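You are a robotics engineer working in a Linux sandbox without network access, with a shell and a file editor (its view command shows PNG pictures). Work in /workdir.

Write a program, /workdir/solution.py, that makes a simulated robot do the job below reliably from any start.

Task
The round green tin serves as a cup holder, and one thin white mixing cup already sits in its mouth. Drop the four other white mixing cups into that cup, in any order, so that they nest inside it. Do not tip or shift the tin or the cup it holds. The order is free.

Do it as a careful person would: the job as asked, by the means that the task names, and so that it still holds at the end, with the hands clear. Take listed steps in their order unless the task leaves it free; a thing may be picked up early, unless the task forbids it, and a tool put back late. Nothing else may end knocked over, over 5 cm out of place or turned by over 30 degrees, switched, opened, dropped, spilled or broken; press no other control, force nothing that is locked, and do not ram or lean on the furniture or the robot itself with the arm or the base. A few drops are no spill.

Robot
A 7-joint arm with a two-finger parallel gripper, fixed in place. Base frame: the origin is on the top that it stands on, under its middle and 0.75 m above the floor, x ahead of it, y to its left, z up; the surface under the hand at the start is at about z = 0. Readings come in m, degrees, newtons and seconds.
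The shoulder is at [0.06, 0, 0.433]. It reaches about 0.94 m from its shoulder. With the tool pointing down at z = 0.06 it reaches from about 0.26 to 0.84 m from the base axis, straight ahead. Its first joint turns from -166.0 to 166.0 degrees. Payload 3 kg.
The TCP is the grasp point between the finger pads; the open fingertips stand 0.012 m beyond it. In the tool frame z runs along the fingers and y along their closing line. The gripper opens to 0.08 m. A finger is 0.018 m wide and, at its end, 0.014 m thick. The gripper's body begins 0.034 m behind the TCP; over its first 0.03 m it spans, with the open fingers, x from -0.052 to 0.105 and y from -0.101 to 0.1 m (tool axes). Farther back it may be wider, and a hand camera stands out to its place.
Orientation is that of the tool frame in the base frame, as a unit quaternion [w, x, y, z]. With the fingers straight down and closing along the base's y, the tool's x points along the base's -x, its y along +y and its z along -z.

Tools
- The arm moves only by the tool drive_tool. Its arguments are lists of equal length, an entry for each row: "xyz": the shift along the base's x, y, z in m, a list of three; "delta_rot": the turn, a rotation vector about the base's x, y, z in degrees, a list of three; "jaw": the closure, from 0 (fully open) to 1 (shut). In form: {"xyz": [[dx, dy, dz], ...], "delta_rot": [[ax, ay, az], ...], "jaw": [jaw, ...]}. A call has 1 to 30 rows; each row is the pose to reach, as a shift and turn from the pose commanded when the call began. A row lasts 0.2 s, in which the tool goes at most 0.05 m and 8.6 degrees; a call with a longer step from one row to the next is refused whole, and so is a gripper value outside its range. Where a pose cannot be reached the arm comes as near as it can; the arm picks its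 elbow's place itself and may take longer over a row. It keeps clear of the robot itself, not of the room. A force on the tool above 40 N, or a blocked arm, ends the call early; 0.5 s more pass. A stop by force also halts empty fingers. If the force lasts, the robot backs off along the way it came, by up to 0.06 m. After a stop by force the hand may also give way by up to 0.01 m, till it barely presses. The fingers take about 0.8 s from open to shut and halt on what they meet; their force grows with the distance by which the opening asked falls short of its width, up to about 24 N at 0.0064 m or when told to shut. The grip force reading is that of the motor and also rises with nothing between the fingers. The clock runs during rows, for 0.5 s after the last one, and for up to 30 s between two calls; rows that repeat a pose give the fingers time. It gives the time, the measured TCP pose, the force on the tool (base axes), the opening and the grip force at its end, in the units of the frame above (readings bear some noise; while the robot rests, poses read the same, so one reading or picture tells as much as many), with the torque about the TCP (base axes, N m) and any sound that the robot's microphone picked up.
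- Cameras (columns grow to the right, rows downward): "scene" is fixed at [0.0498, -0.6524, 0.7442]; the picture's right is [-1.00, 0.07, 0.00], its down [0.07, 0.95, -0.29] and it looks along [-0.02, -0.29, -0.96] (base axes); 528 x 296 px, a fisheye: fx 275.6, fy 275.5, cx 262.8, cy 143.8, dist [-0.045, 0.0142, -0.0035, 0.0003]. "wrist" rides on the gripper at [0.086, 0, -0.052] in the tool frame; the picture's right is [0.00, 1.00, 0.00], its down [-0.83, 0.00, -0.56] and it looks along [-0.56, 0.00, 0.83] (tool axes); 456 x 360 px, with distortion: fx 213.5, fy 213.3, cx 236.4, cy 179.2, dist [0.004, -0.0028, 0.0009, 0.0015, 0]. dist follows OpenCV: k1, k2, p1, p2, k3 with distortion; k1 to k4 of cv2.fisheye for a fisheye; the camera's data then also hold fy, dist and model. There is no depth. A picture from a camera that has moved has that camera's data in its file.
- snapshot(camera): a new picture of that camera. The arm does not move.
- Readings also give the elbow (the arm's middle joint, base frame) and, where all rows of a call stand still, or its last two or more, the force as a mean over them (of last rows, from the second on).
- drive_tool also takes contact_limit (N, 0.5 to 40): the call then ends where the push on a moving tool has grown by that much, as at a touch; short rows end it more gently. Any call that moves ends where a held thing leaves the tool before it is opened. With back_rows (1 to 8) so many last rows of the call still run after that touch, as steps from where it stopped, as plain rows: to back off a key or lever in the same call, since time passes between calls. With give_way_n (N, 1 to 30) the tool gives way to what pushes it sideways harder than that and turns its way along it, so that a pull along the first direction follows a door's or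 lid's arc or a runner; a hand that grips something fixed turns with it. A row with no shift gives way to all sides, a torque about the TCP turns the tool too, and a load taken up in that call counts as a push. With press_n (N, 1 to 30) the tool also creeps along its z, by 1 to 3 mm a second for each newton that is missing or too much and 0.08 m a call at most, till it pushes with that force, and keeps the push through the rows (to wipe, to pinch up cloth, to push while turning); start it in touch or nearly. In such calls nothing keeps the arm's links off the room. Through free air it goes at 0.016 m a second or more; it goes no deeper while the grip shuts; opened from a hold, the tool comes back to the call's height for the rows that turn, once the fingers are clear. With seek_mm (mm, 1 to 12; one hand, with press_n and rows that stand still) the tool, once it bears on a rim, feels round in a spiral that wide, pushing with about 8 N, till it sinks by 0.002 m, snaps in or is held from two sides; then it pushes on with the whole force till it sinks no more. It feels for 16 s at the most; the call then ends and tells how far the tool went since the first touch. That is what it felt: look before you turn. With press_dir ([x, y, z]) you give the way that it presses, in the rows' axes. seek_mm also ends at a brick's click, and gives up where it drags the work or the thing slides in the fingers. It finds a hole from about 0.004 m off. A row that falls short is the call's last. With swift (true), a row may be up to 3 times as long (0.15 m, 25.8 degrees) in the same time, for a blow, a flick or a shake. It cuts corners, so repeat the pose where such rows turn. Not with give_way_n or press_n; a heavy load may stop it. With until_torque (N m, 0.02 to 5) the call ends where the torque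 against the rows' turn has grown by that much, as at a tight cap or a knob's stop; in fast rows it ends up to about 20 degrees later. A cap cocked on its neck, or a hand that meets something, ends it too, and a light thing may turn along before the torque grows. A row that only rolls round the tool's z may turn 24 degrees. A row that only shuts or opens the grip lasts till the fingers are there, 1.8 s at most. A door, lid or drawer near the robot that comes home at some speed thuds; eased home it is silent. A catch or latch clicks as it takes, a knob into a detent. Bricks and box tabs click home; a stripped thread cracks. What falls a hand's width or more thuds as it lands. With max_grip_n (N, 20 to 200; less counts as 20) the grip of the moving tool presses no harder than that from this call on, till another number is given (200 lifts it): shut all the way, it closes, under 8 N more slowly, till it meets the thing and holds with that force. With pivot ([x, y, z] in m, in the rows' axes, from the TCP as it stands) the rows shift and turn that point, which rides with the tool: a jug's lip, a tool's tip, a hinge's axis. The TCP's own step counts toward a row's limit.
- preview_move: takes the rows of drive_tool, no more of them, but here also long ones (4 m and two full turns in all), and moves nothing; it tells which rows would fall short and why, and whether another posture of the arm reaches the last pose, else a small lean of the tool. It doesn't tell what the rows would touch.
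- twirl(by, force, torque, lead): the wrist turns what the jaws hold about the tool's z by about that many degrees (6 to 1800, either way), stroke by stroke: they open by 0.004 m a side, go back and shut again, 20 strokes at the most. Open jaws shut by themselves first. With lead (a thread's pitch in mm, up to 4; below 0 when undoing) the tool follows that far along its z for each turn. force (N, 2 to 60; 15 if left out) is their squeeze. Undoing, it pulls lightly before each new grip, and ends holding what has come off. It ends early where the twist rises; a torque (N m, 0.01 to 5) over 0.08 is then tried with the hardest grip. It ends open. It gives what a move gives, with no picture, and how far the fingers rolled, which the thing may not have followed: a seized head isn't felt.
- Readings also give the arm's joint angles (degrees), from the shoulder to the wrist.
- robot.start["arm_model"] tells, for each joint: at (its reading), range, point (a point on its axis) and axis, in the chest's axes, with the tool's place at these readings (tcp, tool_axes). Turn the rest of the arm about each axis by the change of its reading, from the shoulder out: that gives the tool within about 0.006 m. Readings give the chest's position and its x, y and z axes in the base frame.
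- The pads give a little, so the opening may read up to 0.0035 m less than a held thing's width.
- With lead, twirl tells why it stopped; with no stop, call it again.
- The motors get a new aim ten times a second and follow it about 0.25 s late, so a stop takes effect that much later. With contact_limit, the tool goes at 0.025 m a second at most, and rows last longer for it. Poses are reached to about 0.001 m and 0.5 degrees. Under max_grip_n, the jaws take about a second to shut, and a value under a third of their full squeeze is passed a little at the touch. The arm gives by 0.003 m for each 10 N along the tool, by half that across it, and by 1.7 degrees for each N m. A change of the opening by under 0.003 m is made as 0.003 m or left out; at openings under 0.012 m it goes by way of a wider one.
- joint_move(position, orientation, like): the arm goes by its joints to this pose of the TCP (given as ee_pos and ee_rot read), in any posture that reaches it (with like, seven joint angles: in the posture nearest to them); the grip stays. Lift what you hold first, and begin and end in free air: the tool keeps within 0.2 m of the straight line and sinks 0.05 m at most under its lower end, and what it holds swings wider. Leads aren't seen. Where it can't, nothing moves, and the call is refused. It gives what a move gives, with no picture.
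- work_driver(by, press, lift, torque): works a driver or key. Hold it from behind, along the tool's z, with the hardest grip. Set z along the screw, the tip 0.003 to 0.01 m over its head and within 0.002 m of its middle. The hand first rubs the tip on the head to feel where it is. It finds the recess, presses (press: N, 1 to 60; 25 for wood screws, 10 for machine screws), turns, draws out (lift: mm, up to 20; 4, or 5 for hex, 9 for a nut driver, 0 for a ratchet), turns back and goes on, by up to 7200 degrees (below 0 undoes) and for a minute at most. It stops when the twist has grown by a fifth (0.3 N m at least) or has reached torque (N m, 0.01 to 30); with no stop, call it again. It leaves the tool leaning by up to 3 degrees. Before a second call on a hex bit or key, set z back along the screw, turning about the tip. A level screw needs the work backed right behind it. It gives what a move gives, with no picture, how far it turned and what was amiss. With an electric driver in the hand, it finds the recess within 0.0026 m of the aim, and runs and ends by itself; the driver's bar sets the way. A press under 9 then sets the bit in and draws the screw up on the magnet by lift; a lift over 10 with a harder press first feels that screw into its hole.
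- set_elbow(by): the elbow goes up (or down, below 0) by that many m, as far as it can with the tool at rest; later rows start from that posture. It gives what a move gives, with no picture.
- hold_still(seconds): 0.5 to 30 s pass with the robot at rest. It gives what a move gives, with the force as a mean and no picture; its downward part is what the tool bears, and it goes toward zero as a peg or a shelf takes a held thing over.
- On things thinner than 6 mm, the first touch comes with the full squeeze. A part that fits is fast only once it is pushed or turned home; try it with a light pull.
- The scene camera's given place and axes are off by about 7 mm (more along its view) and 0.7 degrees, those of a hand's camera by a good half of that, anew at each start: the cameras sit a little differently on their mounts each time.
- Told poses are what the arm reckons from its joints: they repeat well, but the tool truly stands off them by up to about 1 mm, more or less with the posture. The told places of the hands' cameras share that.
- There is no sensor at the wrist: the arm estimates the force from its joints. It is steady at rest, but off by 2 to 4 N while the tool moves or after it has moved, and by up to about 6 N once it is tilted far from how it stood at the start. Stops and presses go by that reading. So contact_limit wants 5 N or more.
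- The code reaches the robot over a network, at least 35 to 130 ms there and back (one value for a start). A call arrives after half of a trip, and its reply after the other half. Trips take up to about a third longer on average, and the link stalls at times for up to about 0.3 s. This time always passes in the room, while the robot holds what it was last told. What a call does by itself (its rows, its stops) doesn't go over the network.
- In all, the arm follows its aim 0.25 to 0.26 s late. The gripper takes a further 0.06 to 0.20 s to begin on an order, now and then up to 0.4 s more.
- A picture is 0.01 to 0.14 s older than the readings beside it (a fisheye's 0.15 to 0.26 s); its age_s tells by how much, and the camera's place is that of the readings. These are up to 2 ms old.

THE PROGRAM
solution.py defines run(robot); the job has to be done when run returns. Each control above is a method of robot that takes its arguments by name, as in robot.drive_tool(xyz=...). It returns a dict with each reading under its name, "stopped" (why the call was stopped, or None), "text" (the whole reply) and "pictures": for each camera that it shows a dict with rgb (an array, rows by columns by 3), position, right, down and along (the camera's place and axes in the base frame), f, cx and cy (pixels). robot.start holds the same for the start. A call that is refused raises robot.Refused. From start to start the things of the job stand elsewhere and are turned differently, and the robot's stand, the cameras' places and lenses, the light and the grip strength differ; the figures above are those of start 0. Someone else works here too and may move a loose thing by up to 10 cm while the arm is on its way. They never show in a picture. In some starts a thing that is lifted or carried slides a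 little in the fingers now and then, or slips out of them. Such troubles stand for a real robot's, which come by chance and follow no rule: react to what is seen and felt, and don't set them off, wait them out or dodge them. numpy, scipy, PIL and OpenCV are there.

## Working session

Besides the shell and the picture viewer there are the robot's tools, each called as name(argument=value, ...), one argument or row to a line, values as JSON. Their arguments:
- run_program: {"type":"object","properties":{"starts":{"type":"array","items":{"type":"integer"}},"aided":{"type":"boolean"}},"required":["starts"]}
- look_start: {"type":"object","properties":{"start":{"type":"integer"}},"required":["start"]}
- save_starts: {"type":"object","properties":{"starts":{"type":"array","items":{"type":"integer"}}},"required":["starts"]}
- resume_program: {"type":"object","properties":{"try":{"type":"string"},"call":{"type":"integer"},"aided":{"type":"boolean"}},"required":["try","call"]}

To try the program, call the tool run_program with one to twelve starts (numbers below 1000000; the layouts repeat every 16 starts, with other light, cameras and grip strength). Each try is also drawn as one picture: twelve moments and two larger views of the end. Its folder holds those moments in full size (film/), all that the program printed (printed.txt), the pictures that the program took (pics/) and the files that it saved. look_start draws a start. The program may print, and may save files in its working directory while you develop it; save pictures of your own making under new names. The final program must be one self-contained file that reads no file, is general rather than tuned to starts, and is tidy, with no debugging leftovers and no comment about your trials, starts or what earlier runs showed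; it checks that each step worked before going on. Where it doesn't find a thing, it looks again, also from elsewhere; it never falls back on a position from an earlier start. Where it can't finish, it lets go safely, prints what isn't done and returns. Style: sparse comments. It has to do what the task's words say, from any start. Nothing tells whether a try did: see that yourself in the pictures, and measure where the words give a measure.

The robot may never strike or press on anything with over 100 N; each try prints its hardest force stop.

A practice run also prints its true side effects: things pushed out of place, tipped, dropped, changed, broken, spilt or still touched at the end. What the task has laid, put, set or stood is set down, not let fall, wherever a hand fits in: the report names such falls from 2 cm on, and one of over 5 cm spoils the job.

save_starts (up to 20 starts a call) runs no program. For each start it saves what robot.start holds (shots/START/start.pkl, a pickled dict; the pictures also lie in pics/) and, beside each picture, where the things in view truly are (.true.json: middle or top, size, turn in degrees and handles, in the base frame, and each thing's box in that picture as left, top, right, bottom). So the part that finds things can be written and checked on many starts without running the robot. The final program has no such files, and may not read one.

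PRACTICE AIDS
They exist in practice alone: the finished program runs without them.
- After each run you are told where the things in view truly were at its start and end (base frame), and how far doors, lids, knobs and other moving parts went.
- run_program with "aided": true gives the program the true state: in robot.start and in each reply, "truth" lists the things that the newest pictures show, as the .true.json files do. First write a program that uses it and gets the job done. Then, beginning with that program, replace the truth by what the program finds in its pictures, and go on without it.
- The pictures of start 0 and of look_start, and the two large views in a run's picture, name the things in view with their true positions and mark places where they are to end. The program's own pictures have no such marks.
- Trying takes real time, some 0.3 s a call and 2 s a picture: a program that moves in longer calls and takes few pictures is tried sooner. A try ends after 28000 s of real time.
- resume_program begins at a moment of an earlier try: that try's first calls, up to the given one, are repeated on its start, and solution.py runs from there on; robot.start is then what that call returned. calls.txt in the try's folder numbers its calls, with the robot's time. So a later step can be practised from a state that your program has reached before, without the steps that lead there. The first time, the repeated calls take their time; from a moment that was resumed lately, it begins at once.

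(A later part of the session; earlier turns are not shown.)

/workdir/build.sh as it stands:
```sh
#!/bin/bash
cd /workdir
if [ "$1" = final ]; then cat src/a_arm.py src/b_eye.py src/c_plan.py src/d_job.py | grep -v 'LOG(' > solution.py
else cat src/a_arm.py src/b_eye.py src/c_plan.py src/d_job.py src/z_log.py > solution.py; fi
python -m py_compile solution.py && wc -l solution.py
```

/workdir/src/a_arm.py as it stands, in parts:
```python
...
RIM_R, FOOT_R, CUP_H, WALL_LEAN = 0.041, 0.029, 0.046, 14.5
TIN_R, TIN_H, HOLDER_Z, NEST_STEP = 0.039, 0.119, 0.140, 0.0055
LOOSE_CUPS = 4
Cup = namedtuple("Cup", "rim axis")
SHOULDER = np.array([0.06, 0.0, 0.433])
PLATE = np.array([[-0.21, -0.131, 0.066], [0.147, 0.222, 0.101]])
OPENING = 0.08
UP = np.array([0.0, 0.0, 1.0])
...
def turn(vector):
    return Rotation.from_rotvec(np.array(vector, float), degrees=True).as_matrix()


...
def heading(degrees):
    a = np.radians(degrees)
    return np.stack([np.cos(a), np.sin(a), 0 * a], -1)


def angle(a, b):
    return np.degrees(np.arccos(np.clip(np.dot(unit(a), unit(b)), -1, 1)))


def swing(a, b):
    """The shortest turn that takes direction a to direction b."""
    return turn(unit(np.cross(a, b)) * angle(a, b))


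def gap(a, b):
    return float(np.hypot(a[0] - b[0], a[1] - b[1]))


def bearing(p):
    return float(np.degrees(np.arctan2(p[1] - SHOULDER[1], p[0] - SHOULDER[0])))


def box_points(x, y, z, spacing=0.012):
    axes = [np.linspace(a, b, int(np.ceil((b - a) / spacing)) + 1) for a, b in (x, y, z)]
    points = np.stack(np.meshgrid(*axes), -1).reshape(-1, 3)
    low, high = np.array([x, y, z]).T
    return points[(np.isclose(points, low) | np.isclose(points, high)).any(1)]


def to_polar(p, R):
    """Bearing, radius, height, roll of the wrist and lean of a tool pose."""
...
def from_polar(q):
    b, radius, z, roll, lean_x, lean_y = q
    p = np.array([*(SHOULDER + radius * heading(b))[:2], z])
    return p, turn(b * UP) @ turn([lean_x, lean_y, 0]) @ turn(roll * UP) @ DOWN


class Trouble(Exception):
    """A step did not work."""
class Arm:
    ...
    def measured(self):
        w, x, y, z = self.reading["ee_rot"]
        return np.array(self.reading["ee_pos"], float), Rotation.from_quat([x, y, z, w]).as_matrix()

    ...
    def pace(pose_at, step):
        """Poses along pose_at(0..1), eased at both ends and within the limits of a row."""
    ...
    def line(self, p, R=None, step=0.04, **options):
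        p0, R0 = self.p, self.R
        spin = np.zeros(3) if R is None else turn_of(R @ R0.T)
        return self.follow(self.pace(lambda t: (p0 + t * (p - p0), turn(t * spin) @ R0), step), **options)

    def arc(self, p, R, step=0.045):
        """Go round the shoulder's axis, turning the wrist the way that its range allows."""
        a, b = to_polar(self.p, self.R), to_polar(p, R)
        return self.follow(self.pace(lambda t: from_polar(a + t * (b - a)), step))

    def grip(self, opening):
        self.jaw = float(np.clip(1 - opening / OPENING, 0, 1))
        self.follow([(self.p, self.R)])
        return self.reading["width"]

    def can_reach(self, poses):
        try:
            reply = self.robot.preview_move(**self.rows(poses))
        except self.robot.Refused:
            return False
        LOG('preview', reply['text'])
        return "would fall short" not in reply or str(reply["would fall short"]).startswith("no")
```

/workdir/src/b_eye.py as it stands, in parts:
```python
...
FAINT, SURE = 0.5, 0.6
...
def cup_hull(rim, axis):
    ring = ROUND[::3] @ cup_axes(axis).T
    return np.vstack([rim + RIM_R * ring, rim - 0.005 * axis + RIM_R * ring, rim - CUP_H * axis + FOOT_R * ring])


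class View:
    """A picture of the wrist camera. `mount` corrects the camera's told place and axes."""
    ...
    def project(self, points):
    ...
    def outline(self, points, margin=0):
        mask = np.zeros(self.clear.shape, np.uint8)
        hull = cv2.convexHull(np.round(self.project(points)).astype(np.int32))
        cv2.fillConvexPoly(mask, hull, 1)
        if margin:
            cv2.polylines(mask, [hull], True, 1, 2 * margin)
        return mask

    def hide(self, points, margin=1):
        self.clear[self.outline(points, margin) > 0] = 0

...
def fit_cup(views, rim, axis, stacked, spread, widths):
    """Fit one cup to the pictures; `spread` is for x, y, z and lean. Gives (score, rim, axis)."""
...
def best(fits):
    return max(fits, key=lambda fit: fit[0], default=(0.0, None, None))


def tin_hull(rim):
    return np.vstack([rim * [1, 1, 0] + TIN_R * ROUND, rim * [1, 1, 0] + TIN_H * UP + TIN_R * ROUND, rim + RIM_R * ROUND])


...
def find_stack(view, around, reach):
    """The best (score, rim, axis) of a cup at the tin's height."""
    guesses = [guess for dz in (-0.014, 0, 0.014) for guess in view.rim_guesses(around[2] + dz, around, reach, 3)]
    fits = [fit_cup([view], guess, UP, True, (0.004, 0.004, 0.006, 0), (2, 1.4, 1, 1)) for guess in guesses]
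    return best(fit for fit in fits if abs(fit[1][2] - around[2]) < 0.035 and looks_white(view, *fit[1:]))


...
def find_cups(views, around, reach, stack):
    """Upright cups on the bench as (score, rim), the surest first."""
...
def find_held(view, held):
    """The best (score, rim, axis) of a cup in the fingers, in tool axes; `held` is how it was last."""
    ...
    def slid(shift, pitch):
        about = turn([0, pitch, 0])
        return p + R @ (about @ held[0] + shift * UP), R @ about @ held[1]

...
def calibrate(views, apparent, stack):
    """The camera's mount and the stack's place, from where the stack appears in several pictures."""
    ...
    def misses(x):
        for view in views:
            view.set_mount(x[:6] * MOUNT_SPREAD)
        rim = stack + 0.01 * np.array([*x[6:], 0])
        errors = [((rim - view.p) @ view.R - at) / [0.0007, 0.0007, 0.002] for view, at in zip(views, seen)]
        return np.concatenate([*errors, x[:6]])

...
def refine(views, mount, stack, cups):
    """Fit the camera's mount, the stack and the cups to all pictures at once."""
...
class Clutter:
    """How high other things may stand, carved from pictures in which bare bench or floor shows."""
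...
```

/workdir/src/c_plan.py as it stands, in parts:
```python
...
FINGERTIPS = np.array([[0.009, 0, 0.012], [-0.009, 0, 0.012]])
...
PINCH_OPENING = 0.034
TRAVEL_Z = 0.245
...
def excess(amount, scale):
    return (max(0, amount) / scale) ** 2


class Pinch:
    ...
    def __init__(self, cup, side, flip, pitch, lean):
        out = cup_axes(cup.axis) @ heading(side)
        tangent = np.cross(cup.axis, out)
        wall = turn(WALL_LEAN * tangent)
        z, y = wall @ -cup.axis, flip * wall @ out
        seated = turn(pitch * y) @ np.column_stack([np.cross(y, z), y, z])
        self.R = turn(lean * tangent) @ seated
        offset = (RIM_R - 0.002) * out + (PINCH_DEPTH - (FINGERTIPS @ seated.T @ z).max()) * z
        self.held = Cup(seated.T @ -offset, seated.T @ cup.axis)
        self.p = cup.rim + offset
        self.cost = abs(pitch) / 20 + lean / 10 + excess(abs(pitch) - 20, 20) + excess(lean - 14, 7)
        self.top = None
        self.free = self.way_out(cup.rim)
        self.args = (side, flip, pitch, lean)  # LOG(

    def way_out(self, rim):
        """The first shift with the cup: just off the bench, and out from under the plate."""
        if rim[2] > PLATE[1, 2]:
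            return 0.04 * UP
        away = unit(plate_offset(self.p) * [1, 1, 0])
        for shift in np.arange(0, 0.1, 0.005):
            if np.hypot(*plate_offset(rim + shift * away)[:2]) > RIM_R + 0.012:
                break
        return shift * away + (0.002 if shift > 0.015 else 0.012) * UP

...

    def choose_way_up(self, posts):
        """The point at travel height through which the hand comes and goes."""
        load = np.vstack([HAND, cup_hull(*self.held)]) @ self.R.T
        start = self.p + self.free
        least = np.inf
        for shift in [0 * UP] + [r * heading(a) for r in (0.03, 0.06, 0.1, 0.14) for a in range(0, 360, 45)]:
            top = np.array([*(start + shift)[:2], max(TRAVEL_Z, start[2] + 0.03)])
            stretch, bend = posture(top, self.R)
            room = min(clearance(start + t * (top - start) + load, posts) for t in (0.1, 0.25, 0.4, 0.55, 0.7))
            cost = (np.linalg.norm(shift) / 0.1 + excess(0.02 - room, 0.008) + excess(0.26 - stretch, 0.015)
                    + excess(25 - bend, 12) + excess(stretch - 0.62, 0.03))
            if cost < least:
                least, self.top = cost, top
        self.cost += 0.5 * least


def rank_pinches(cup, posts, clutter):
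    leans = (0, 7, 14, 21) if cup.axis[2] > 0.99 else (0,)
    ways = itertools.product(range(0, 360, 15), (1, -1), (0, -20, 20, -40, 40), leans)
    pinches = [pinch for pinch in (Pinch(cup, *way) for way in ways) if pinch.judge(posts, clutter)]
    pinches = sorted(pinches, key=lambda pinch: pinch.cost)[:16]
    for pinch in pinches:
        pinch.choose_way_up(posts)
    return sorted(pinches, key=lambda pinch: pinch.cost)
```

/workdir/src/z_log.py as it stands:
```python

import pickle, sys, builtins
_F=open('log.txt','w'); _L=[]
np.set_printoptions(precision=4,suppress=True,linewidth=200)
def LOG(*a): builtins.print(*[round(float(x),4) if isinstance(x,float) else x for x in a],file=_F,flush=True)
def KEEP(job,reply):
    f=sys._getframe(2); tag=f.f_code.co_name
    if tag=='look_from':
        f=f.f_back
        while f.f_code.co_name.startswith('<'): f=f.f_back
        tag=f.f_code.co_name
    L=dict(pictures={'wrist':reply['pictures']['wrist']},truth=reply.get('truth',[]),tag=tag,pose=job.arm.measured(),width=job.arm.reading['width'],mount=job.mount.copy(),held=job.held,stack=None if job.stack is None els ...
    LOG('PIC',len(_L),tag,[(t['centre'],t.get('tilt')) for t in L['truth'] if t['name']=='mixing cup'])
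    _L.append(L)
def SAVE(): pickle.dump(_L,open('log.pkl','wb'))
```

```bash
cd /workdir && cat src/e5.py dev.py acc.py mont.py && ls runs | tail -40 && ls shots | head -40
```

```text
import json
class NC:
    def clearance(s,p): return 1
def run(robot):
    arm=Arm(robot); rng=np.random.default_rng(5); out=open('data.jsonl','w')
    def cups(): return [t for t in arm.reading['truth'] if t['name']=='mixing cup']
    tin=[np.array([*t['top'][:2],HOLDER_Z]) for t in robot.start['truth'] if t['name']=='cup'][0]
    b=bearing(tin)
    def scan():
        arm.jaw=0; arm.line(np.array([*arm.p[:2],max(arm.p[2],0.26)])); arm.arc(*from_polar([b,0.42,0.42,0,0,12])); arm.reading=dict(arm.reading,truth=robot.snapshot(camera='wrist')['truth'])
        return [(np.array(t['centre']),t['tilt']) for t in cups()]
    C=scan(); losses=0
    for k in range(130):
        top=max(c[2] for c,t in C if gap(c,tin)<0.03)+0.023
        if any(t>4 for c,t in C if gap(c,tin)<0.04): print('stack odd',k); break
        loose=[c for c,t in C if t<3 and 0.02<c[2]<0.026]
        cand=[c for c in loose if 0.25<gap(c,SHOULDER)<0.8 and abs(bearing(c)-b)<25]
        if not cand: break
        c=cand[k%len(cand)]; cup=Cup(np.array([*c[:2],CUP_H]),UP); posts=[np.array([*tin[:2],top])]+[np.array([*o[:2],0.08 if t>3 else CUP_H]) for o,t in C if o is not c and 0<o[2]<0.06]
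        pitch,lean=[(0,0),(20,0),(-20,0),(0,14),(40,0),(-40,0),(0,21),(0,0),(20,14)][k%9]
        P=[p for p in (Pinch(Cup(cup.rim+[*rng.normal(0,.001,2),0],UP),s,f,pitch,lean) for s in range(0,360,30) for f in(1,-1)) if p.judge(posts,NC()) and p.room>0.012]
        if not P: continue
        pin=min(P,key=lambda p:p.cost); pin.choose_way_up(posts)
        if not arm.can_reach([(pin.top,pin.R),(pin.p,pin.R)]): continue
        arm.jaw=1-PINCH_OPENING/OPENING; arm.arc(pin.top,pin.R); near=pin.p-0.03*pin.R[:,2]; arm.line(near)
        if min(gap(t['centre'],c) for t in cups())>0.003: arm.line(pin.top); C=scan(); continue
        arm.line(pin.p); arm.grip(0)
        R=from_polar([b,0,0,0,0,0])[1]; R=swing(R@pin.held.axis,UP)@R; g=np.array([*tin[:2],top+0.051])-R@pin.held.rim; over=np.array([*g[:2],0.255])
        steps=[lambda:arm.line(pin.p+pin.free,step=0.015),lambda:arm.line(pin.top),lambda:arm.arc(over,R),lambda:arm.line(g),lambda:arm.line(over),lambda:arm.arc(pin.top,pin.R),lambda:arm.line(pin.p+0.02*UP),lambda:arm.line(pin.p+0.004*UP,step=0.01)]
        rec=dict(k=k,way=(pitch,lean),lost=None)
        for i,s in enumerate(steps):
            ok=s(); want=arm.p+arm.R@(pin.held.rim-0.023*pin.held.axis); t=min(cups(),key=lambda t:np.linalg.norm(t['centre']-want)); dev=1000*arm.R.T@(t['centre']-want)
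            if i in(0,3): rec[f'dev{i}']=[*dev.round().tolist(),t['tilt']]
            if not ok or np.linalg.norm(dev)>25:
                rec.update(lost=i,why=str(arm.reading['stopped'])[:50],at=arm.p.round(3).tolist(),time=arm.reading['time_s']); break
        if rec['lost'] is None: arm.grip(0.022); arm.line(near); arm.line(pin.top); C=[(np.array(t['centre']),t['tilt']) for t in cups()]
        else:
            robot.hold_still(seconds=1.5); old=C; C=scan(); rec['end']=[(x.tolist(),t) for x,t in C if all(np.linalg.norm(x-o)>0.002 or abs(t-u)>2 for o,u in old)]; losses+=1
        out.write(json.dumps(rec)+'\n'); out.flush()
        if k==44 and not losses: break
import glob,pickle,time,json
def LOG(*a): pass
exec(open('/workdir/src/a_arm.py').read()+open('/workdir/src/b_eye.py').read()+open('/workdir/src/c_plan.py').read())
def load(run): return pickle.load(open(f'/workdir/runs/{run}/log.pkl','rb'))
RUNS=[r.split('/')[-2] for r in sorted(glob.glob('/workdir/runs/00[34]_*/log.pkl'))]
def mk(L,m=np.zeros(6)): return View(L['pictures']['wrist'],L['pose'],L['width'],m)
def tcups(L): return [np.array(t['centre'])+[0,0,0.023] for t in L['truth'] if t['name']=='mixing cup' and t['centre'][2]<0.025]
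def tstack(L):
    c=[t['top'] for t in L['truth'] if t['name']=='cup'][0]
    s=[np.array(t['centre'])+[0,0,0.023] for t in L['truth'] if t['name']=='mixing cup' and gap(t['centre'],c)<0.01 and t['centre'][2]<0.16]
    return max(s,key=lambda a:a[2]) if s else None
def draw(v,items,k=3,size=150,c=None):
    c=v.project(items[0][0]) if c is None else c
    M=np.array([[k,0,k*(size/2-c[0])],[0,k,k*(size/2-c[1])]])
    im=cv2.warpAffine((v.rgb[...,::-1]*(0.6+0.4*v.clear[...,None])).astype(np.uint8),M,(int(size*k),int(size*k)),flags=cv2.INTER_CUBIC)
    for it in items:
        for u in trace(v,*it)[1]: cv2.circle(im,tuple(np.round(M@[*u,1]).astype(int).tolist()),1,(255,0,0),-1)
    return im
def sheet(ims,cols,out='v/z.png'):
    ims=list(ims)
    while len(ims)%cols: ims.append(ims[0]*0)
    cv2.imwrite(out,np.vstack([np.hstack(ims[i:i+cols]) for i in range(0,len(ims),cols)]))
from dev import *
import sys,re
for run in sys.argv[1:]:
    print(run)
    lines=open(f'runs/{run}/log.txt').read().split('\n'); log=load(run); k=0
    for l in lines:
        if l.startswith('PIC'): k=int(l.split()[1]); L=log[k]
        if l.startswith('rise'):
            ts=tstack(L); print('  ',l,'| true top',ts, 'stack est before',L['stack'], [(t['centre'][2],t['tilt']) for t in L['truth'] if t['name']=='mixing cup' and t['centre'][2]>0.1])
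        if l.startswith(('entry','over')): print('  ',l)
import sys,glob,cv2,numpy as np
def mont(files,out,cols=4,scale=1.0):
    im=[]
    for f in files:
        a=cv2.imread(f) if isinstance(f,str) else f
        a=cv2.resize(a,(int(456*scale),int(360*scale)),interpolation=cv2.INTER_AREA if scale<1 else cv2.INTER_CUBIC)
        if isinstance(f,str): cv2.putText(a,f.split('/')[-1][:3],(3,14),0,0.5,(0,255,255),1)
        im.append(a)
    while len(im)%cols: im.append(im[0]*0)
    cv2.imwrite(out,np.vstack([np.hstack(im[i:i+cols]) for i in range(0,len(im),cols)]))
if __name__=='__main__':
    fs=sorted(glob.glob(sys.argv[1]+'/pics/*wrist.png'))
    a,b=(int(sys.argv[2]),int(sys.argv[3])) if len(sys.argv)>3 else (0,99)
    mont(fs[a:b],'v/m.png',4,float(sys.argv[4]) if len(sys.argv)>4 else 1)
004_start11
004_start13
004_start14
004_start4
004_start5
004_start6
004_start7
004_start8
004_start9
005_start12
005_start16
005_start17
005_start18
006_start19
006_start20
006_start21
006_start22
006_start23
006_start24
006_start25
006_start26
006_start27
006_start28
006_start29
006_start30
007_start23
008_start22
008_start23
008_start26
009_start25
010_start23
010_start25
010_start27
011_start23
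011_start25
011_start26
012_start21
012_start26
012_start28
012_start30
0
1
10
11
12
13
14
15
2
3
4
5
6
7
8
9
```

View /workdir/start0/pics/000_scene.png

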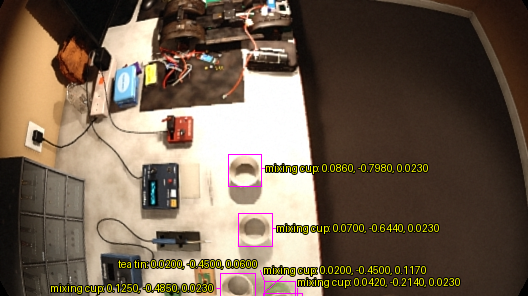

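View /workdir/start0/pics/000_wrist.png

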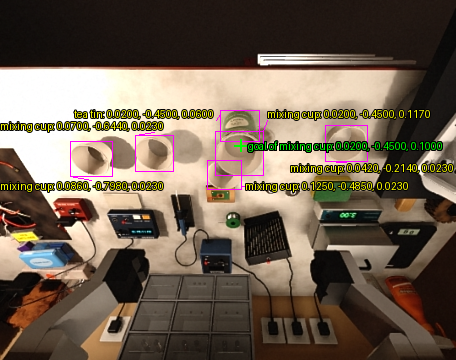

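```bash
cd /workdir && cp -r src src_old && python - <<'EOF'
import re
def sub(f,a,b,n=1):
    s=open(f).read(); assert s.count(a)>=1,(f,a); open(f,'w').write(s.replace(a,b) if n==0 else s.replace(a,b,n))
sub('src/a_arm.py','''    def arc(self, p, R, step=0.045):
        """Go round the shoulder's axis, turning the wrist the way that its range allows."""
        a, b = to_polar(self.p, self.R), to_polar(p, R)
        return self.follow(self.pace(lambda t: from_polar(a + t * (b - a)), step))
''','''    def arc(self, p, R, step=0.045):
        """Go round the shoulder's axis, turning the wrist the way that its range allows."""
        a, b = to_polar(self.p, self.R), to_polar(p, R)
        return self.follow(self.pace(lambda t: from_polar(a + t * (b - a)), step))

    def carry(self, p, R, load):
        """Turn as in an arc, while the point `load` (in tool axes) goes straight."""
        a, b = to_polar(self.p, self.R), to_polar(p, R)
        start, end = self.p + self.R @ load, p + R @ load

        def pose_at(t):
            turned = from_polar(a + t * (b - a))[1]
            return start + t * (end - start) - turned @ load, turned

        return self.follow(self.pace(pose_at, 0.03))
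''')
sub('src/a_arm.py','''def bearing(p):''','''def gap_to_line(p, a, b):
    along = (b - a)[:2]
    return gap(p, a + np.clip((p - a)[:2] @ along / (along @ along + 1e-9), 0, 1) * (b - a))


def bearing(p):''')
sub('src/b_eye.py','''        hull = cv2.convexHull(np.round(self.project(points)).astype(np.int32))
''','''        points = points[(points - self.p) @ self.R[:, 2] > 0.005]
        if len(points) < 3:
            return mask
        hull = cv2.convexHull(np.round(self.project(points)).astype(np.int32))
''')
sub('src/b_eye.py','''        return p + R @ (about @ held[0] + shift * UP), R @ about @ held[1]''','''        return p + R @ (about @ held.rim + shift * UP), R @ about @ held.axis''')
sub('src/c_plan.py','''        self.p = cup.rim + offset
''','''        self.cup, self.p = cup, cup.rim + offset
''')
sub('src/c_plan.py','''    def choose_way_up(self, posts):
        """The point at travel height through which the hand comes and goes."""''','''    def choose_way_up(self, posts, goal):
        """The point at travel height through which the hand comes and goes, near the cup's way to its goal."""''')
sub('src/c_plan.py','''            cost = (np.linalg.norm(shift) / 0.1 + excess(0.02 - room, 0.008) + excess(0.26 - stretch, 0.015)
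                    + excess(25 - bend, 12) + excess(stretch - 0.62, 0.03))''','''            astray = gap_to_line(top + self.R @ self.held.rim, self.cup.rim, goal)
            cost = (np.linalg.norm(shift) / 0.1 + excess(0.02 - room, 0.008) + excess(0.26 - stretch, 0.015)
                    + excess(25 - bend, 12) + excess(stretch - 0.62, 0.03) + excess(astray - 0.015, 0.025))''')
sub('src/c_plan.py','''for r in (0.03, 0.06, 0.1, 0.14) for a in range(0, 360, 45)]:''','''for r in (0.03, 0.06, 0.1, 0.14) for a in range(0, 360, 30)]:''')
sub('src/c_plan.py','def rank_pinches(cup, posts, clutter):','def rank_pinches(cup, goal, posts, clutter):')
sub('src/c_plan.py','pinch.choose_way_up(posts)','pinch.choose_way_up(posts, goal)')
EOF
cat > src/d_job.py <<'EOF'


# Poses as (radius, height, roll, lean_x, lean_y), at any bearing.
SEARCH_POSE = (0.34, 0.36, 0, 0, 8)
NEAR_POSE, MIDDLE_POSE, FAR_POSE = (0.33, 0.31, 0, 0, 25), (0.48, 0.32, 0, 0, 12), (0.66, 0.26, 0, 0, 0)
UNDER_PLATE_POSE = (0.30, 0.25, 150, 0, 0)
# Rounds of looks for loose cups as (bearing from the tin, poses).
SURVEY = ((0, (NEAR_POSE, MIDDLE_POSE, FAR_POSE)), (0, (UNDER_PLATE_POSE,)),
          (28, (NEAR_POSE, MIDDLE_POSE)), (-28, (MIDDLE_POSE, NEAR_POSE)))
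# Looks at the stack as (distance, roll, lean).
STACK_LOOKS = ((0.24, -55, 10), (0.17, 10, 0), (0.22, 110, 0))
CAMERA, CAMERA_AXIS = np.array([0.086, 0, -0.052]), np.array([-0.56, 0, 0.83])
RELEASE_OPENING = 0.022
ENTRY_HEIGHT = 0.033


def aim(target, distance, roll, lean):
    R = from_polar([bearing(target), 0, 0, roll, 0, 0])[1] @ turn([0, lean, 0])
    return target - R @ (CAMERA + distance * CAMERA_AXIS), R


class Job:
    def __init__(self, robot):
        self.robot, self.arm = robot, Arm(robot)
        self.mount = np.zeros(6)
        self.stack = None
        self.stack_views = []
        self.cups = []
        self.misses = []
        self.clutter = None
        self.held = None
        self.pinch = None
        self.nested = 0

    def look(self):
        reply = self.robot.snapshot(camera="wrist")
        KEEP(self, reply)  # LOG(
        return View(reply["pictures"]["wrist"], self.arm.measured(), self.arm.reading["width"], self.mount)

    def look_at_bench(self):
        view = self.look()
        view.hide(tin_hull(self.stack), 2)
        view.hide(box_points(*PLATE.T))
        return view

    def travel(self, p, R):
        if not self.arm.arc(p, R) and self.arm.reading["stopped"] and not self.arm.arc(p, R, step=0.02):
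            raise Trouble("the arm's way is blocked")

    def rise(self):
        self.arm.line(np.array([*self.arm.p[:2], max(self.arm.p[2], TRAVEL_Z)]))

    def look_from(self, p, R):
        self.travel(p, R)
        view = self.look()
        if self.held:
            self.hide_held(view)
        return view

    def hide_held(self, view):
        p, R = view.tool
        view.hide(cup_hull(p + R @ self.held.rim, R @ self.held.axis), 3)

    def stack_candidates(self, middle, offsets, height):
        """Look round the robot, first to the side where the bench is, for a cup's rim at this height."""
        side = 1
        for offset in offsets:
            b = float(np.clip(middle + side * offset, -160, 160))
            view = self.look_from(*from_polar([b, *SEARCH_POSE]))
            if not offset:
                left, right = np.array_split(view.rgb, 2, axis=1)
                side = 1 if right.mean() > left.mean() else -1
            score, rim, _ = find_stack(view, SHOULDER * [1, 1, 0] + 0.42 * heading(b) + height * UP, 0.24)
            LOG('search', b, score, rim)
            if score > FAINT:
                yield view.p + (rim - view.p) * (height - view.p[2]) / (rim[2] - view.p[2])

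    def find_tin(self):
        """Find the tin with its cup, and use it to find how the camera sits on the hand."""
        for guess in self.stack_candidates(bearing(self.arm.p), (0, 35, -35, 0, 18, -18, 52, -52), HOLDER_Z):
            views, rims = [], []
            for pose in STACK_LOOKS:
                views.append(self.look_from(*aim(guess, *pose)))
                score, rim, _ = find_stack(views[-1], guess, 0.05)
                LOG('calib', score, rim)
                if score < FAINT:
                    break
                rims.append(rim)
            if len(rims) == len(STACK_LOOKS) and any(map(shows_green, views, rims)):
                found = calibrate(views, rims, guess)
                if found:
                    self.mount, self.stack = found
                    self.stack_views = views
                    LOG('tin', self.mount, self.stack)
                    return
        raise Trouble("the tin with its cup was not found")

    def measure_top(self, guess):
        """The (score, rim, axis) of the stack's top cup near this place, from two sides."""
        views = [self.look_from(*aim(guess, *pose)) for pose in STACK_LOOKS[1:]]
        starts = [guess + dz * UP for dz in np.arange(-0.006, 0.013, 0.003)]
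        fit = best(fit_cup(views, rim, UP, True, (0.0015, 0.0015, 0.003, 2), (2, 1.4, 1, 1)) for rim in starts)
        if fit[0] < SURE:
            starts = [find_stack(view, guess, 0.05)[1] for view in views]
            fit = best([fit] + [fit_cup(views, rim, UP, True, (0.004, 0.004, 0.006, 8), (4, 3, 2, 1.4, 1, 1))
                                for rim in starts if rim is not None])
        LOG('measure', fit)
        return fit

    def find_top(self):
        """The stack's top cup; where it is not at its place, it is looked for."""
        elsewhere = self.stack_candidates(bearing(self.stack), (0, 18, -18, 35, -35), self.stack[2])
        for guess in itertools.chain([self.stack], elsewhere):
            score, *top = self.measure_top(guess)
            if score > FAINT:
                return Cup(*top)
        raise Trouble("the top of the stack is not to be seen")

    def misses_at(self, rim):
        return sum(gap(rim, miss) < 0.015 for miss in self.misses)

    def survey(self):
        """Find the loose cups; look farther round while some are missing."""
        views, found = [], []
        middle, wanted = bearing(self.stack), LOOSE_CUPS - self.nested
        for offset, poses in SURVEY:
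            for pose in poses:
                self.travel(*from_polar([middle + offset, *pose]))
                views.append(self.look_at_bench())
            found = find_cups(views, SHOULDER * [1, 1, 0] + 0.5 * heading(middle), 0.5, self.stack)
            LOG('survey', found)
            found = [rim for score, rim in found if self.misses_at(rim) < (4 if score > SURE else 2)]
            if len(found) >= wanted:
                break
        self.cups = found[:wanted]
        if self.stack_views and self.cups:
            self.mount, self.stack = refine(self.stack_views + views, self.mount, self.stack, self.cups)
            self.stack_views = []
            LOG('refined', self.mount, self.stack)
        self.clutter = Clutter(views, self.stack)

    def plan_pinch(self):
        for rim in sorted(self.cups, key=lambda cup: (self.misses_at(cup), gap(cup, self.stack))):
            posts = [self.stack] + [cup for cup in self.cups if cup is not rim]
            pinches = [pinch for pinch in rank_pinches(Cup(rim, UP), self.stack, posts, self.clutter)]
            skip = 3 * self.misses_at(rim)
            for pinch in pinches[skip:] + pinches[:skip]:
                LOG('pinch', rim, pinch.args, pinch.cost, pinch.room, pinch.top)
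                if self.arm.can_reach([(pinch.top, pinch.R), (pinch.p, pinch.R)]):
                    return pinch
        raise Trouble("no cup is in reach" if self.cups else "no loose cup was found")

    def confirm(self, rim):
        """The cup's exact place, or None if it or a neighbour is not where it was."""
        view = self.look_at_bench()
        score, seen, _ = fit_cup([view], rim, UP, False, (0.004, 0.004, 0.001, 0), (4, 3, 2, 1.4, 1, 1))
        strangers = [cup for sure, cup in find_cups([view], rim, 0.15, self.stack)
                     if sure > SURE and all(gap(cup, known) > 0.02 for known in self.cups + self.misses)]
        LOG('confirm', score, seen, strangers)
        if score > FAINT and gap(seen, rim) < 0.012 and not strangers:
            return np.array([*seen[:2], CUP_H])
        return None

    def check_hold(self, view):
        score, *held = find_held(view, self.held)
        LOG('held', score, held)
        if score <= FAINT or np.linalg.norm(held[0] - self.held[0]) > 0.004: print('SLID', round(score, 2), held and held[0] is not None and (held[0] - self.held[0]).round(3), sys._getframe(1).f_code.co_name)  # LOG(
        self.held = Cup(*held) if score > FAINT else None
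        return self.held is not None

    def approach(self, pinch):
        """Bring the open fingers round the cup's wall, looking twice on the way; tells whether they are there."""
        arm = self.arm
        arm.jaw = 1 - PINCH_OPENING / OPENING
        self.travel(pinch.top, pinch.R)
        for share in (0.4, 0):
            rim = arm.line(pinch.near + share * (pinch.top - pinch.near), pinch.R) and self.confirm(pinch.cup.rim)
            if rim is None or rim is False:
                return False
            pinch.follow(rim)
        if arm.line(pinch.near) and arm.line(pinch.p, contact_limit=8):
            return True
        arm.line(pinch.near)
        return False

    def pick(self):
        """Take a cup by its wall and lift it to travel height; tells whether it is in the hand."""
        arm = self.arm
        pinch = self.pinch = self.plan_pinch()
        planned = pinch.cup.rim
        if self.approach(pinch):
            arm.grip(0)
            self.held = pinch.held
            arm.line(pinch.p + pinch.free, step=0.015)
            if not self.check_hold(self.look()):
                self.set_down()
        arm.line(pinch.top, pinch.R, step=0.03)
        self.cups = [cup for cup in self.cups if cup is not planned]
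        if not self.held:
            self.misses.append(planned)
        return self.held is not None

    def set_down(self):
        arm, pinch = self.arm, self.pinch
        arm.line(pinch.p + 0.002 * UP, pinch.R, step=0.015, contact_limit=8)
        arm.grip(PINCH_OPENING)
        self.held = None
        arm.line(arm.p + pinch.near - pinch.p)

    def release_pose(self, stack):
        """Where the held cup hangs upright in the stack, with the fingertips just clear of its rim."""
        rim, axis = self.held
        R = from_polar([bearing(stack), 0, 0, 0, 0, 0])[1]
        R = swing(R @ axis, UP) @ R
        height = max(0.018, ((rim - FINGERTIPS) @ R[2]).max() + 0.0065)
        return stack + height * UP - R @ rim, R

    def sight(self):
        """Measure the held cup and the stack in one picture. Gives the release pose, or None if either is gone."""
        view = self.look()
        if not self.check_hold(view):
            return None
        self.hide_held(view)
        score, rim, _ = fit_cup([view], self.stack, UP, True, (0.002, 0.002, 0.0005, 0), (2, 1.4, 1, 1))
        LOG('sight', score, rim - self.stack)
        if score < FAINT or gap(rim, self.stack) > 0.005:
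            return None
        return self.release_pose((rim + self.stack) / 2)

    def lower(self):
        """Line the held cup up with the stack and lower it in; tells whether it got there."""
        arm = self.arm
        pose = self.sight()
        for _ in range(4):
            if pose is None:
                break
            p, R = pose
            arm.line(p + ENTRY_HEIGHT * UP, R)
            pose = self.sight()
            if pose and gap(pose[0], p) < 0.002 and angle(R @ self.held.axis, UP) < 4:
                return arm.line(pose[0] + ENTRY_HEIGHT * UP, pose[1]) and arm.line(pose[0], contact_limit=6)
        return False

    def place(self):
        """Bring the held cup into the stack and let go, unless it is lost on the way."""
        arm = self.arm
        for _ in range(4):
            p, R = self.release_pose(self.stack)
            arm.carry(np.array([*p[:2], TRAVEL_Z + 0.01]), R, self.held.rim)
            arrived = gap(arm.p, p) < 0.005
            if arrived and self.lower():
                arm.grip(RELEASE_OPENING)
                self.held = None
                arm.line(arm.p - 0.035 * arm.R[:, 2])
            self.rise()
            if not (self.held and self.check_hold(self.look())):
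                return
            if arrived:
                self.stack[:2] = self.find_top().rim[:2]
        raise Trouble("the cup could not be lined up with the stack")

    def check_stack(self):
        """Count one more cup, if the stack has grown by a step and is level."""
        self.arm.jaw = 0.0
        rim, axis = self.find_top()
        rise = rim[2] - self.stack[2]
        LOG('rise', rise, angle(axis, UP), rim - self.stack)
        if rise > 0.013 or angle(axis, UP) > 8:
            raise Trouble("the top cup sits crooked")
        if gap(rim, self.stack) > 0.003:
            self.stack[:2] = rim[:2]
        if rise < 0.0025:
            return False
        self.stack[2] = rim[2]
        self.nested += 1
        return True

    def work(self):
        self.find_tin()
        for _ in range(16):
            if not self.cups:
                self.survey()
            picked = self.pick()
            if picked:
                self.place()
            if not (picked and self.check_stack()):
                print('RETRY', self.arm.reading['time_s'])  # LOG(
                self.arm.grip(OPENING)
                self.cups = []
            if self.nested == LOOSE_CUPS:
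                return
        raise Trouble("too many tries failed")

    def stand_clear(self):
        """Put back a cup that is still in the hand, and take the hand away."""
        arm, pinch = self.arm, self.pinch
        self.rise()
        if self.held:
            arm.carry(pinch.top, pinch.R, self.held.rim)
            arm.line(pinch.p + pinch.free, pinch.R, contact_limit=8)
            self.set_down()
            arm.line(pinch.top)
        arm.arc(*from_polar([bearing(arm.p), *SEARCH_POSE]))


def run(robot):
    job = Job(robot)
    try:
        job.work()
        print("Done: all four cups are nested in the tin's cup.")
    except (Trouble, robot.Refused) as trouble:
        print(f"Not done: {LOOSE_CUPS - job.nested} of the {LOOSE_CUPS} cups are not nested; {trouble}.")
    finally:  # LOG(
        SAVE()  # LOG(
    job.stand_clear()
EOF
python - <<'EOF'
def sub(f,a,b,n=1):
    s=open(f).read(); assert s.count(a)>=1,(f,a); open(f,'w').write(s.replace(a,b,n))
sub('/workdir/src/c_plan.py','''    def way_out(self, rim):''','''    @property
    def near(self):
        return self.p - 0.03 * self.R[:, 2]

    def follow(self, rim):
        self.p = self.p + rim - self.cup.rim
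        self.cup = Cup(rim, self.cup.axis)

    def way_out(self, rim):''')
sub('/workdir/src/d_job.py','''            rim = arm.line(pinch.near + share * (pinch.top - pinch.near), pinch.R) and self.confirm(pinch.cup.rim)
            if rim is None or rim is False:
                return False
''','''            there = arm.line(pinch.near + share * (pinch.top - pinch.near), pinch.R)
            rim = self.confirm(pinch.cup.rim) if there else None
            if rim is None:
                return False
''')
sub('/workdir/src/d_job.py','''[pinch for pinch in rank_pinches(Cup(rim, UP), self.stack, posts, self.clutter)]''','''rank_pinches(Cup(rim, UP), self.stack, posts, self.clutter)''')
sub('/workdir/src/z_log.py',"if tag=='look_from':","if tag in('look_from','look_at_bench'):")
EOF
./build.sh
```

```text
990 solution.py
```

```bash
cd /workdir && sed -i 's/(self.misses_at(cup), gap(cup, self.stack))/(self.misses_at(cup) \/\/ 2, gap(cup, self.stack))/; s/skip = 3 \* self.misses_at(rim)/skip = 4 * (self.misses_at(rim) \/\/ 2)/; s/(4 if score > SURE else 2)/(6 if score > SURE else 2)/; s/for _ in range(16):/for _ in range(20):/' src/d_job.py && ./build.sh
```

```text
990 solution.py
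```

run_program(
  starts=[29,28,26,23],
  aided=true,
)

```text
start 29: the program crashed; ended at 192 s after 115 calls; force stops 0; side effects: none; picture: runs/013_start29/film.png
truly, at the start (base frame, m): mixing cup middle [0.328, -0.419, 0.023], turned -161.0 degrees; cup top [0.297, -0.269, 0.1], turned -45.0 degrees; mixing cup middle [0.112, -0.201, 0.023], turned 148.0 degrees; mixing cup middle [0.457, -0.377, 0.023], turned -150.0 degrees; mixing cup middle [0.695, -0.532, 0.023], turned 1.0 degrees; mixing cup middle [0.297, -0.269, 0.117], turned -45.0 degrees; tea tin middle [0.297, -0.269, 0.06], turned -45.0 degrees
truly, at the end (base frame, m): mixing cup middle [0.297, -0.268, 0.123], turned -166.0 degrees; cup top [0.297, -0.269, 0.1], turned -45.0 degrees; mixing cup middle [0.297, -0.268, 0.131], turned 143.0 degrees; mixing cup middle [0.297, -0.268, 0.139], turned -167.0 degrees; mixing cup middle [0.297, -0.268, 0.147], turned 55.0 degrees; mixing cup middle [0.297, -0.269, 0.118], turned -45.0 degrees; tea tin middle [0.297, -0.269, 0.06], turned -45.0 degrees; circuit board jig middle [0.47, -0.166, 0.007], turned -45.0 degrees; small gear middle [0.357, -0.081, 0.008], turned -45.0 degrees; fume fan switch middle [0.457, 0.003, 0.143], turned to -22.0 degrees (shut -22.0, open 22.0); large gear middle [0.318, -0.035, 0.008], turned -45.0 degrees; fume fan rotor middle [0.459, 0.006, 0.07], turned to -0.0 degrees (shut 0.0, open 360.0); solder reel middle [0.525, -0.087, 0.013], turned -45.0 degrees; sponge middle [0.237, 0.025, 0.016]; fume fan middle [0.46, 0.007, 0.065], turned -25.0 degrees; soldering iron middle [0.588, -0.211, 0.033], turned -45.0 degrees
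truly, parts that move: fume fan switch turns from -22 (shut) to 22 (open) degrees: -22 at the start, -22 to -22 on the way, -22 at the end; fume fan rotor turns from 0 (shut) to 360 (open) degrees: -0 at the start, -0 to -0 on the way, -0 at the end; ultrasonic bath start button slides from 0 (shut) to 2 (open) mm: -0 at the start, -0 to -0 on the way, -0 at the end; tweezers leg turns from 0 (shut) to 6 (open) degrees: -0 at the start, -0 to -0 on the way, -0 at the end; charger mode switch turns from -22 (shut) to 22 (open) degrees: -22 at the start, -22 to -22 on the way, -22 at the end; charger start button slides from 0 (shut) to 2 (open) mm: -0 at the start, -0 to -0 on the way, -0 at the end; servo tester dial turns from 0 (shut) to 140 (open) degrees: 0 at the start, 0 to 0 on the way, 0 at the end; servo tester switch turns from -22 (shut) to 22 (open) degrees: -22 at the start, -22 to -22 on the way, -22 at the end
Done: all four cups are nested in the tin's cup.
Traceback (most recent call last):
  File "solution.py", line 974, in run
    SAVE()  # LOG(
    ~~~~^^
  File "solution.py", line 990, in SAVE
    def SAVE(): pickle.dump(_L,open('log.pkl','wb'))
                ~~~~~~~~~~~^^^^^^^^^^^^^^^^^^^^^^^^^
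_pickle.PicklingError: Can't pickle <class '<run_path>.Cup'>: import of module '<run_path>' failed

start 28: the program crashed; ended at 224 s after 128 calls; force stops 0; side effects: none; picture: runs/013_start28/film.png
truly, at the start (base frame, m): mixing cup middle [0.583, -0.053, 0.023], turned 73.0 degrees; cup top [0.45, 0.02, 0.1], turned 0.0 degrees; mixing cup middle [0.322, -0.069, 0.023], turned -178.0 degrees; mixing cup middle [0.584, 0.112, 0.023], turned 74.0 degrees; mixing cup middle [0.776, 0.098, 0.023], turned 180.0 degrees; mixing cup middle [0.45, 0.02, 0.117], turned 0.0 degrees; tea tin middle [0.45, 0.02, 0.06], turned 0.0 degrees
truly, at the end (base frame, m): mixing cup middle [0.45, 0.02, 0.133], turned 71.0 degrees; cup top [0.45, 0.02, 0.1], turned 0.0 degrees; mixing cup middle [0.45, 0.02, 0.126], turned 170.0 degrees; mixing cup middle [0.45, 0.02, 0.139], turned 44.0 degrees; mixing cup middle [0.45, 0.02, 0.144], turned -164.0 degrees; mixing cup middle [0.45, 0.02, 0.118], turned 0.0 degrees; tea tin middle [0.45, 0.02, 0.06], turned 0.0 degrees; circuit board jig middle [0.5, 0.215, 0.007], turned 0.0 degrees; small gear middle [0.36, 0.195, 0.008], turned 0.0 degrees; fume fan switch middle [0.372, 0.325, 0.143], turned to -22.0 degrees (shut -22.0, open 22.0); large gear middle [0.3, 0.2, 0.008], turned 0.0 degrees; fume fan rotor middle [0.37, 0.329, 0.07], turned to -0.0 degrees (shut 0.0, open 360.0); solder reel middle [0.483, 0.31, 0.013], turned 0.0 degrees; sponge middle [0.2, 0.185, 0.016]; soldering iron middle [0.615, 0.266, 0.033], turned 0.0 degrees; fume fan middle [0.37, 0.33, 0.065], turned 20.0 degrees
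truly, parts that move: fume fan rotor turns from 0 (shut) to 360 (open) degrees: -0 at the start, -0 to -0 on the way, -0 at the end; fume fan switch turns from -22 (shut) to 22 (open) degrees: -22 at the start, -22 to -22 on the way, -22 at the end; ultrasonic bath start button slides from 0 (shut) to 2 (open) mm: -0 at the start, -0 to -0 on the way, -0 at the end; tweezers leg turns from 0 (shut) to 6 (open) degrees: -0 at the start, -0 to -0 on the way, -0 at the end; servo tester dial turns from 0 (shut) to 140 (open) degrees: 0 at the start, 0 to 0 on the way, 0 at the end; servo tester switch turns from -22 (shut) to 22 (open) degrees: -22 at the start, -22 to -22 on the way, -22 at the end; charger mode switch turns from -22 (shut) to 22 (open) degrees: -22 at the start, -22 to -22 on the way, -22 at the end; charger start button slides from 0 (shut) to 2 (open) mm: -0 at the start, -0 to -0 on the way, -0 at the end
RETRY 48.7
Done: all four cups are nested in the tin's cup.
Traceback (most recent call last):
  File "solution.py", line 974, in run
    SAVE()  # LOG(
    ~~~~^^
  File "solution.py", line 990, in SAVE
    def SAVE(): pickle.dump(_L,open('log.pkl','wb'))
                ~~~~~~~~~~~^^^^^^^^^^^^^^^^^^^^^^^^^
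_pickle.PicklingError: Can't pickle <class '<run_path>.Cup'>: import of module '<run_path>' failed

start 26: the program crashed; ended at 222 s after 130 calls; force stops 0; side effects: none; picture: runs/013_start26/film.png
truly, at the start (base frame, m): mixing cup middle [0.777, 0.066, 0.023], turned -116.0 degrees; cup top [0.45, 0.02, 0.1], turned 0.0 degrees; mixing cup middle [0.218, 0.077, 0.023], turned -101.0 degrees; mixing cup middle [0.584, 0.087, 0.023], turned -140.0 degrees; mixing cup middle [0.92, 0.12, 0.023], turned 42.0 degrees; fume fan switch middle [0.372, 0.325, 0.143], turned to -22.0 degrees (shut -22.0, open 22.0); spray can middle [0.52, 0.56, 0.661], turned 0.0 degrees; fume fan middle [0.37, 0.33, 0.065], turned 20.0 degrees; soldering heat dial middle [0.502, 0.434, 0.075], turned to 0.0 degrees (shut 0.0, open 140.0); soldering station switch middle [0.548, 0.427, 0.077], turned to -22.0 degrees (shut -22.0, open 22.0); top left parts cabinet drawer middle [0.471, 0.691, 0.233], slid to 0.0 (shut 0.0, open 0.125); shock absorber middle [0.451, 0.681, 0.213], turned 90.0 degrees; shock absorber middle [0.491, 0.681, 0.213], turned 90.0 degrees; spray can middle [0.6, 0.56, 0.661], turned 20.0 degrees; solder reel middle [0.483, 0.31, 0.013], turned 0.0 degrees; soldering station middle [0.52, 0.456, 0.032], turned 0.0 degrees
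truly, at the end (base frame, m): mixing cup middle [0.449, 0.02, 0.139], turned -143.0 degrees; cup top [0.45, 0.02, 0.1], turned 0.0 degrees; mixing cup middle [0.449, 0.02, 0.132], turned -133.0 degrees; mixing cup middle [0.45, 0.02, 0.123], turned -179.0 degrees; mixing cup middle [0.449, 0.02, 0.147], turned -43.0 degrees; mixing cup middle [0.45, 0.02, 0.118], turned 0.0 degrees; tea tin middle [0.45, 0.02, 0.06], turned 0.0 degrees; circuit board jig middle [0.5, 0.215, 0.007], turned 0.0 degrees; small gear middle [0.36, 0.195, 0.008], turned 0.0 degrees; fume fan switch middle [0.372, 0.325, 0.143], turned to -22.0 degrees (shut -22.0, open 22.0); large gear middle [0.3, 0.2, 0.008], turned 0.0 degrees; fume fan rotor middle [0.37, 0.329, 0.07], turned to -0.0 degrees (shut 0.0, open 360.0); solder reel middle [0.483, 0.31, 0.013], turned 0.0 degrees; soldering iron middle [0.615, 0.266, 0.033], turned 0.0 degrees; sponge middle [0.2, 0.185, 0.016]; fume fan middle [0.37, 0.33, 0.065], turned 20.0 degrees
truly, parts that move: fume fan switch turns from -22 (shut) to 22 (open) degrees: -22 at the start, -22 to -22 on the way, -22 at the end; soldering heat dial turns from 0 (shut) to 140 (open) degrees: 0 at the start, 0 to 0 on the way, 0 at the end; soldering station switch turns from -22 (shut) to 22 (open) degrees: -22 at the start, -22 to -22 on the way, -22 at the end; top left parts cabinet drawer slides from 0 (shut) to 125 (open) mm: 0 at the start, 0 to 0 on the way, 0 at the end; fume fan rotor turns from 0 (shut) to 360 (open) degrees: -0 at the start, -0 to -0 on the way, -0 at the end; ultrasonic bath start button slides from 0 (shut) to 2 (open) mm: -0 at the start, -0 to -0 on the way, -0 at the end; tweezers leg turns from 0 (shut) to 6 (open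) degrees: -0 at the start, -0 to -0 on the way, -0 at the end; servo tester dial turns from 0 (shut) to 140 (open) degrees: 0 at the start, 0 to 0 on the way, 0 at the end
RETRY 89.0
SLID 0.77 [ 0.004 -0.001  0.001] pick
Done: all four cups are nested in the tin's cup.
Traceback (most recent call last):
  File "solution.py", line 974, in run
    SAVE()  # LOG(
    ~~~~^^
  File "solution.py", line 990, in SAVE
    def SAVE(): pickle.dump(_L,open('log.pkl','wb'))
                ~~~~~~~~~~~^^^^^^^^^^^^^^^^^^^^^^^^^
_pickle.PicklingError: Can't pickle <class '<run_path>.Cup'>: import of module '<run_path>' failed

start 23: the program crashed; ended at 228 s after 129 calls; force stops 0; side effects: none; picture: runs/013_start23/film.png
truly, at the start (base frame, m): mixing cup middle [0.306, 0.029, 0.023], turned 1.0 degrees; cup top [0.45, -0.02, 0.1], turned 180.0 degrees; mixing cup middle [0.813, -0.009, 0.023], turned 53.0 degrees; mixing cup middle [0.348, -0.086, 0.023], turned -177.0 degrees; mixing cup middle [0.192, -0.112, 0.023], turned -172.0 degrees; mixing cup middle [0.45, -0.02, 0.117], turned 180.0 degrees; tea tin middle [0.45, -0.02, 0.06], turned 180.0 degrees
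truly, at the end (base frame, m): mixing cup middle [0.45, -0.02, 0.129], turned -88.0 degrees; cup top [0.45, -0.02, 0.1], turned 180.0 degrees; mixing cup middle [0.45, -0.02, 0.143], turned 16.0 degrees; mixing cup middle [0.45, -0.02, 0.123], turned 150.0 degrees; mixing cup middle [0.45, -0.02, 0.136], turned 174.0 degrees; mixing cup middle [0.45, -0.02, 0.118], turned 180.0 degrees; tea tin middle [0.45, -0.02, 0.06], turned 180.0 degrees; small gear middle [0.54, -0.195, 0.008], turned 180.0 degrees; circuit board jig middle [0.4, -0.215, 0.007], turned 180.0 degrees; large gear middle [0.6, -0.2, 0.008], turned 180.0 degrees; fume fan rotor middle [0.529, -0.329, 0.07], turned to -0.0 degrees (shut 0.0, open 360.0); fume fan middle [0.53, -0.33, 0.065], turned -160.0 degrees; solder reel middle [0.417, -0.31, 0.013], turned 180.0 degrees; sponge middle [0.7, -0.185, 0.016]; soldering iron middle [0.285, -0.266, 0.033], turned -180.0 degrees; soldering iron rest middle [0.285, -0.285, 0.021], turned 0.0 degrees
truly, parts that move: fume fan rotor turns from 0 (shut) to 360 (open) degrees: -0 at the start, -0 to -0 on the way, -0 at the end; fume fan switch turns from -22 (shut) to 22 (open) degrees: -22 at the start, -22 to -22 on the way, -22 at the end; ultrasonic bath start button slides from 0 (shut) to 2 (open) mm: -0 at the start, -0 to -0 on the way, -0 at the end; tweezers leg turns from 0 (shut) to 6 (open) degrees: -0 at the start, -0 to -0 on the way, -0 at the end; top tool chest drawer slides from 0 (shut) to 375 (open) mm: 0 at the start, 0 to 0 on the way, 0 at the end; second tool chest drawer slides from 0 (shut) to 375 (open) mm: 0 at the start, 0 to 0 on the way, 0 at the end
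SLID 0.77 [ 0.004 -0.    -0.   ] pick
RETRY 92.9
SLID 0.76 [ 0.009 -0.    -0.001] pick
SLID 0.82 [-0.004  0.001  0.003] sight
SLID 0.7 [ 0.003 -0.001  0.002] pick
Done: all four cups are nested in the tin's cup.
Traceback (most recent call last):
  File "solution.py", line 974, in run
    SAVE()  # LOG(
    ~~~~^^
  File "solution.py", line 990, in SAVE
    def SAVE(): pickle.dump(_L,open('log.pkl','wb'))
                ~~~~~~~~~~~^^^^^^^^^^^^^^^^^^^^^^^^^
_pickle.PicklingError: Can't pickle <class '<run_path>.Cup'>: import of module '<run_path>' failed
```

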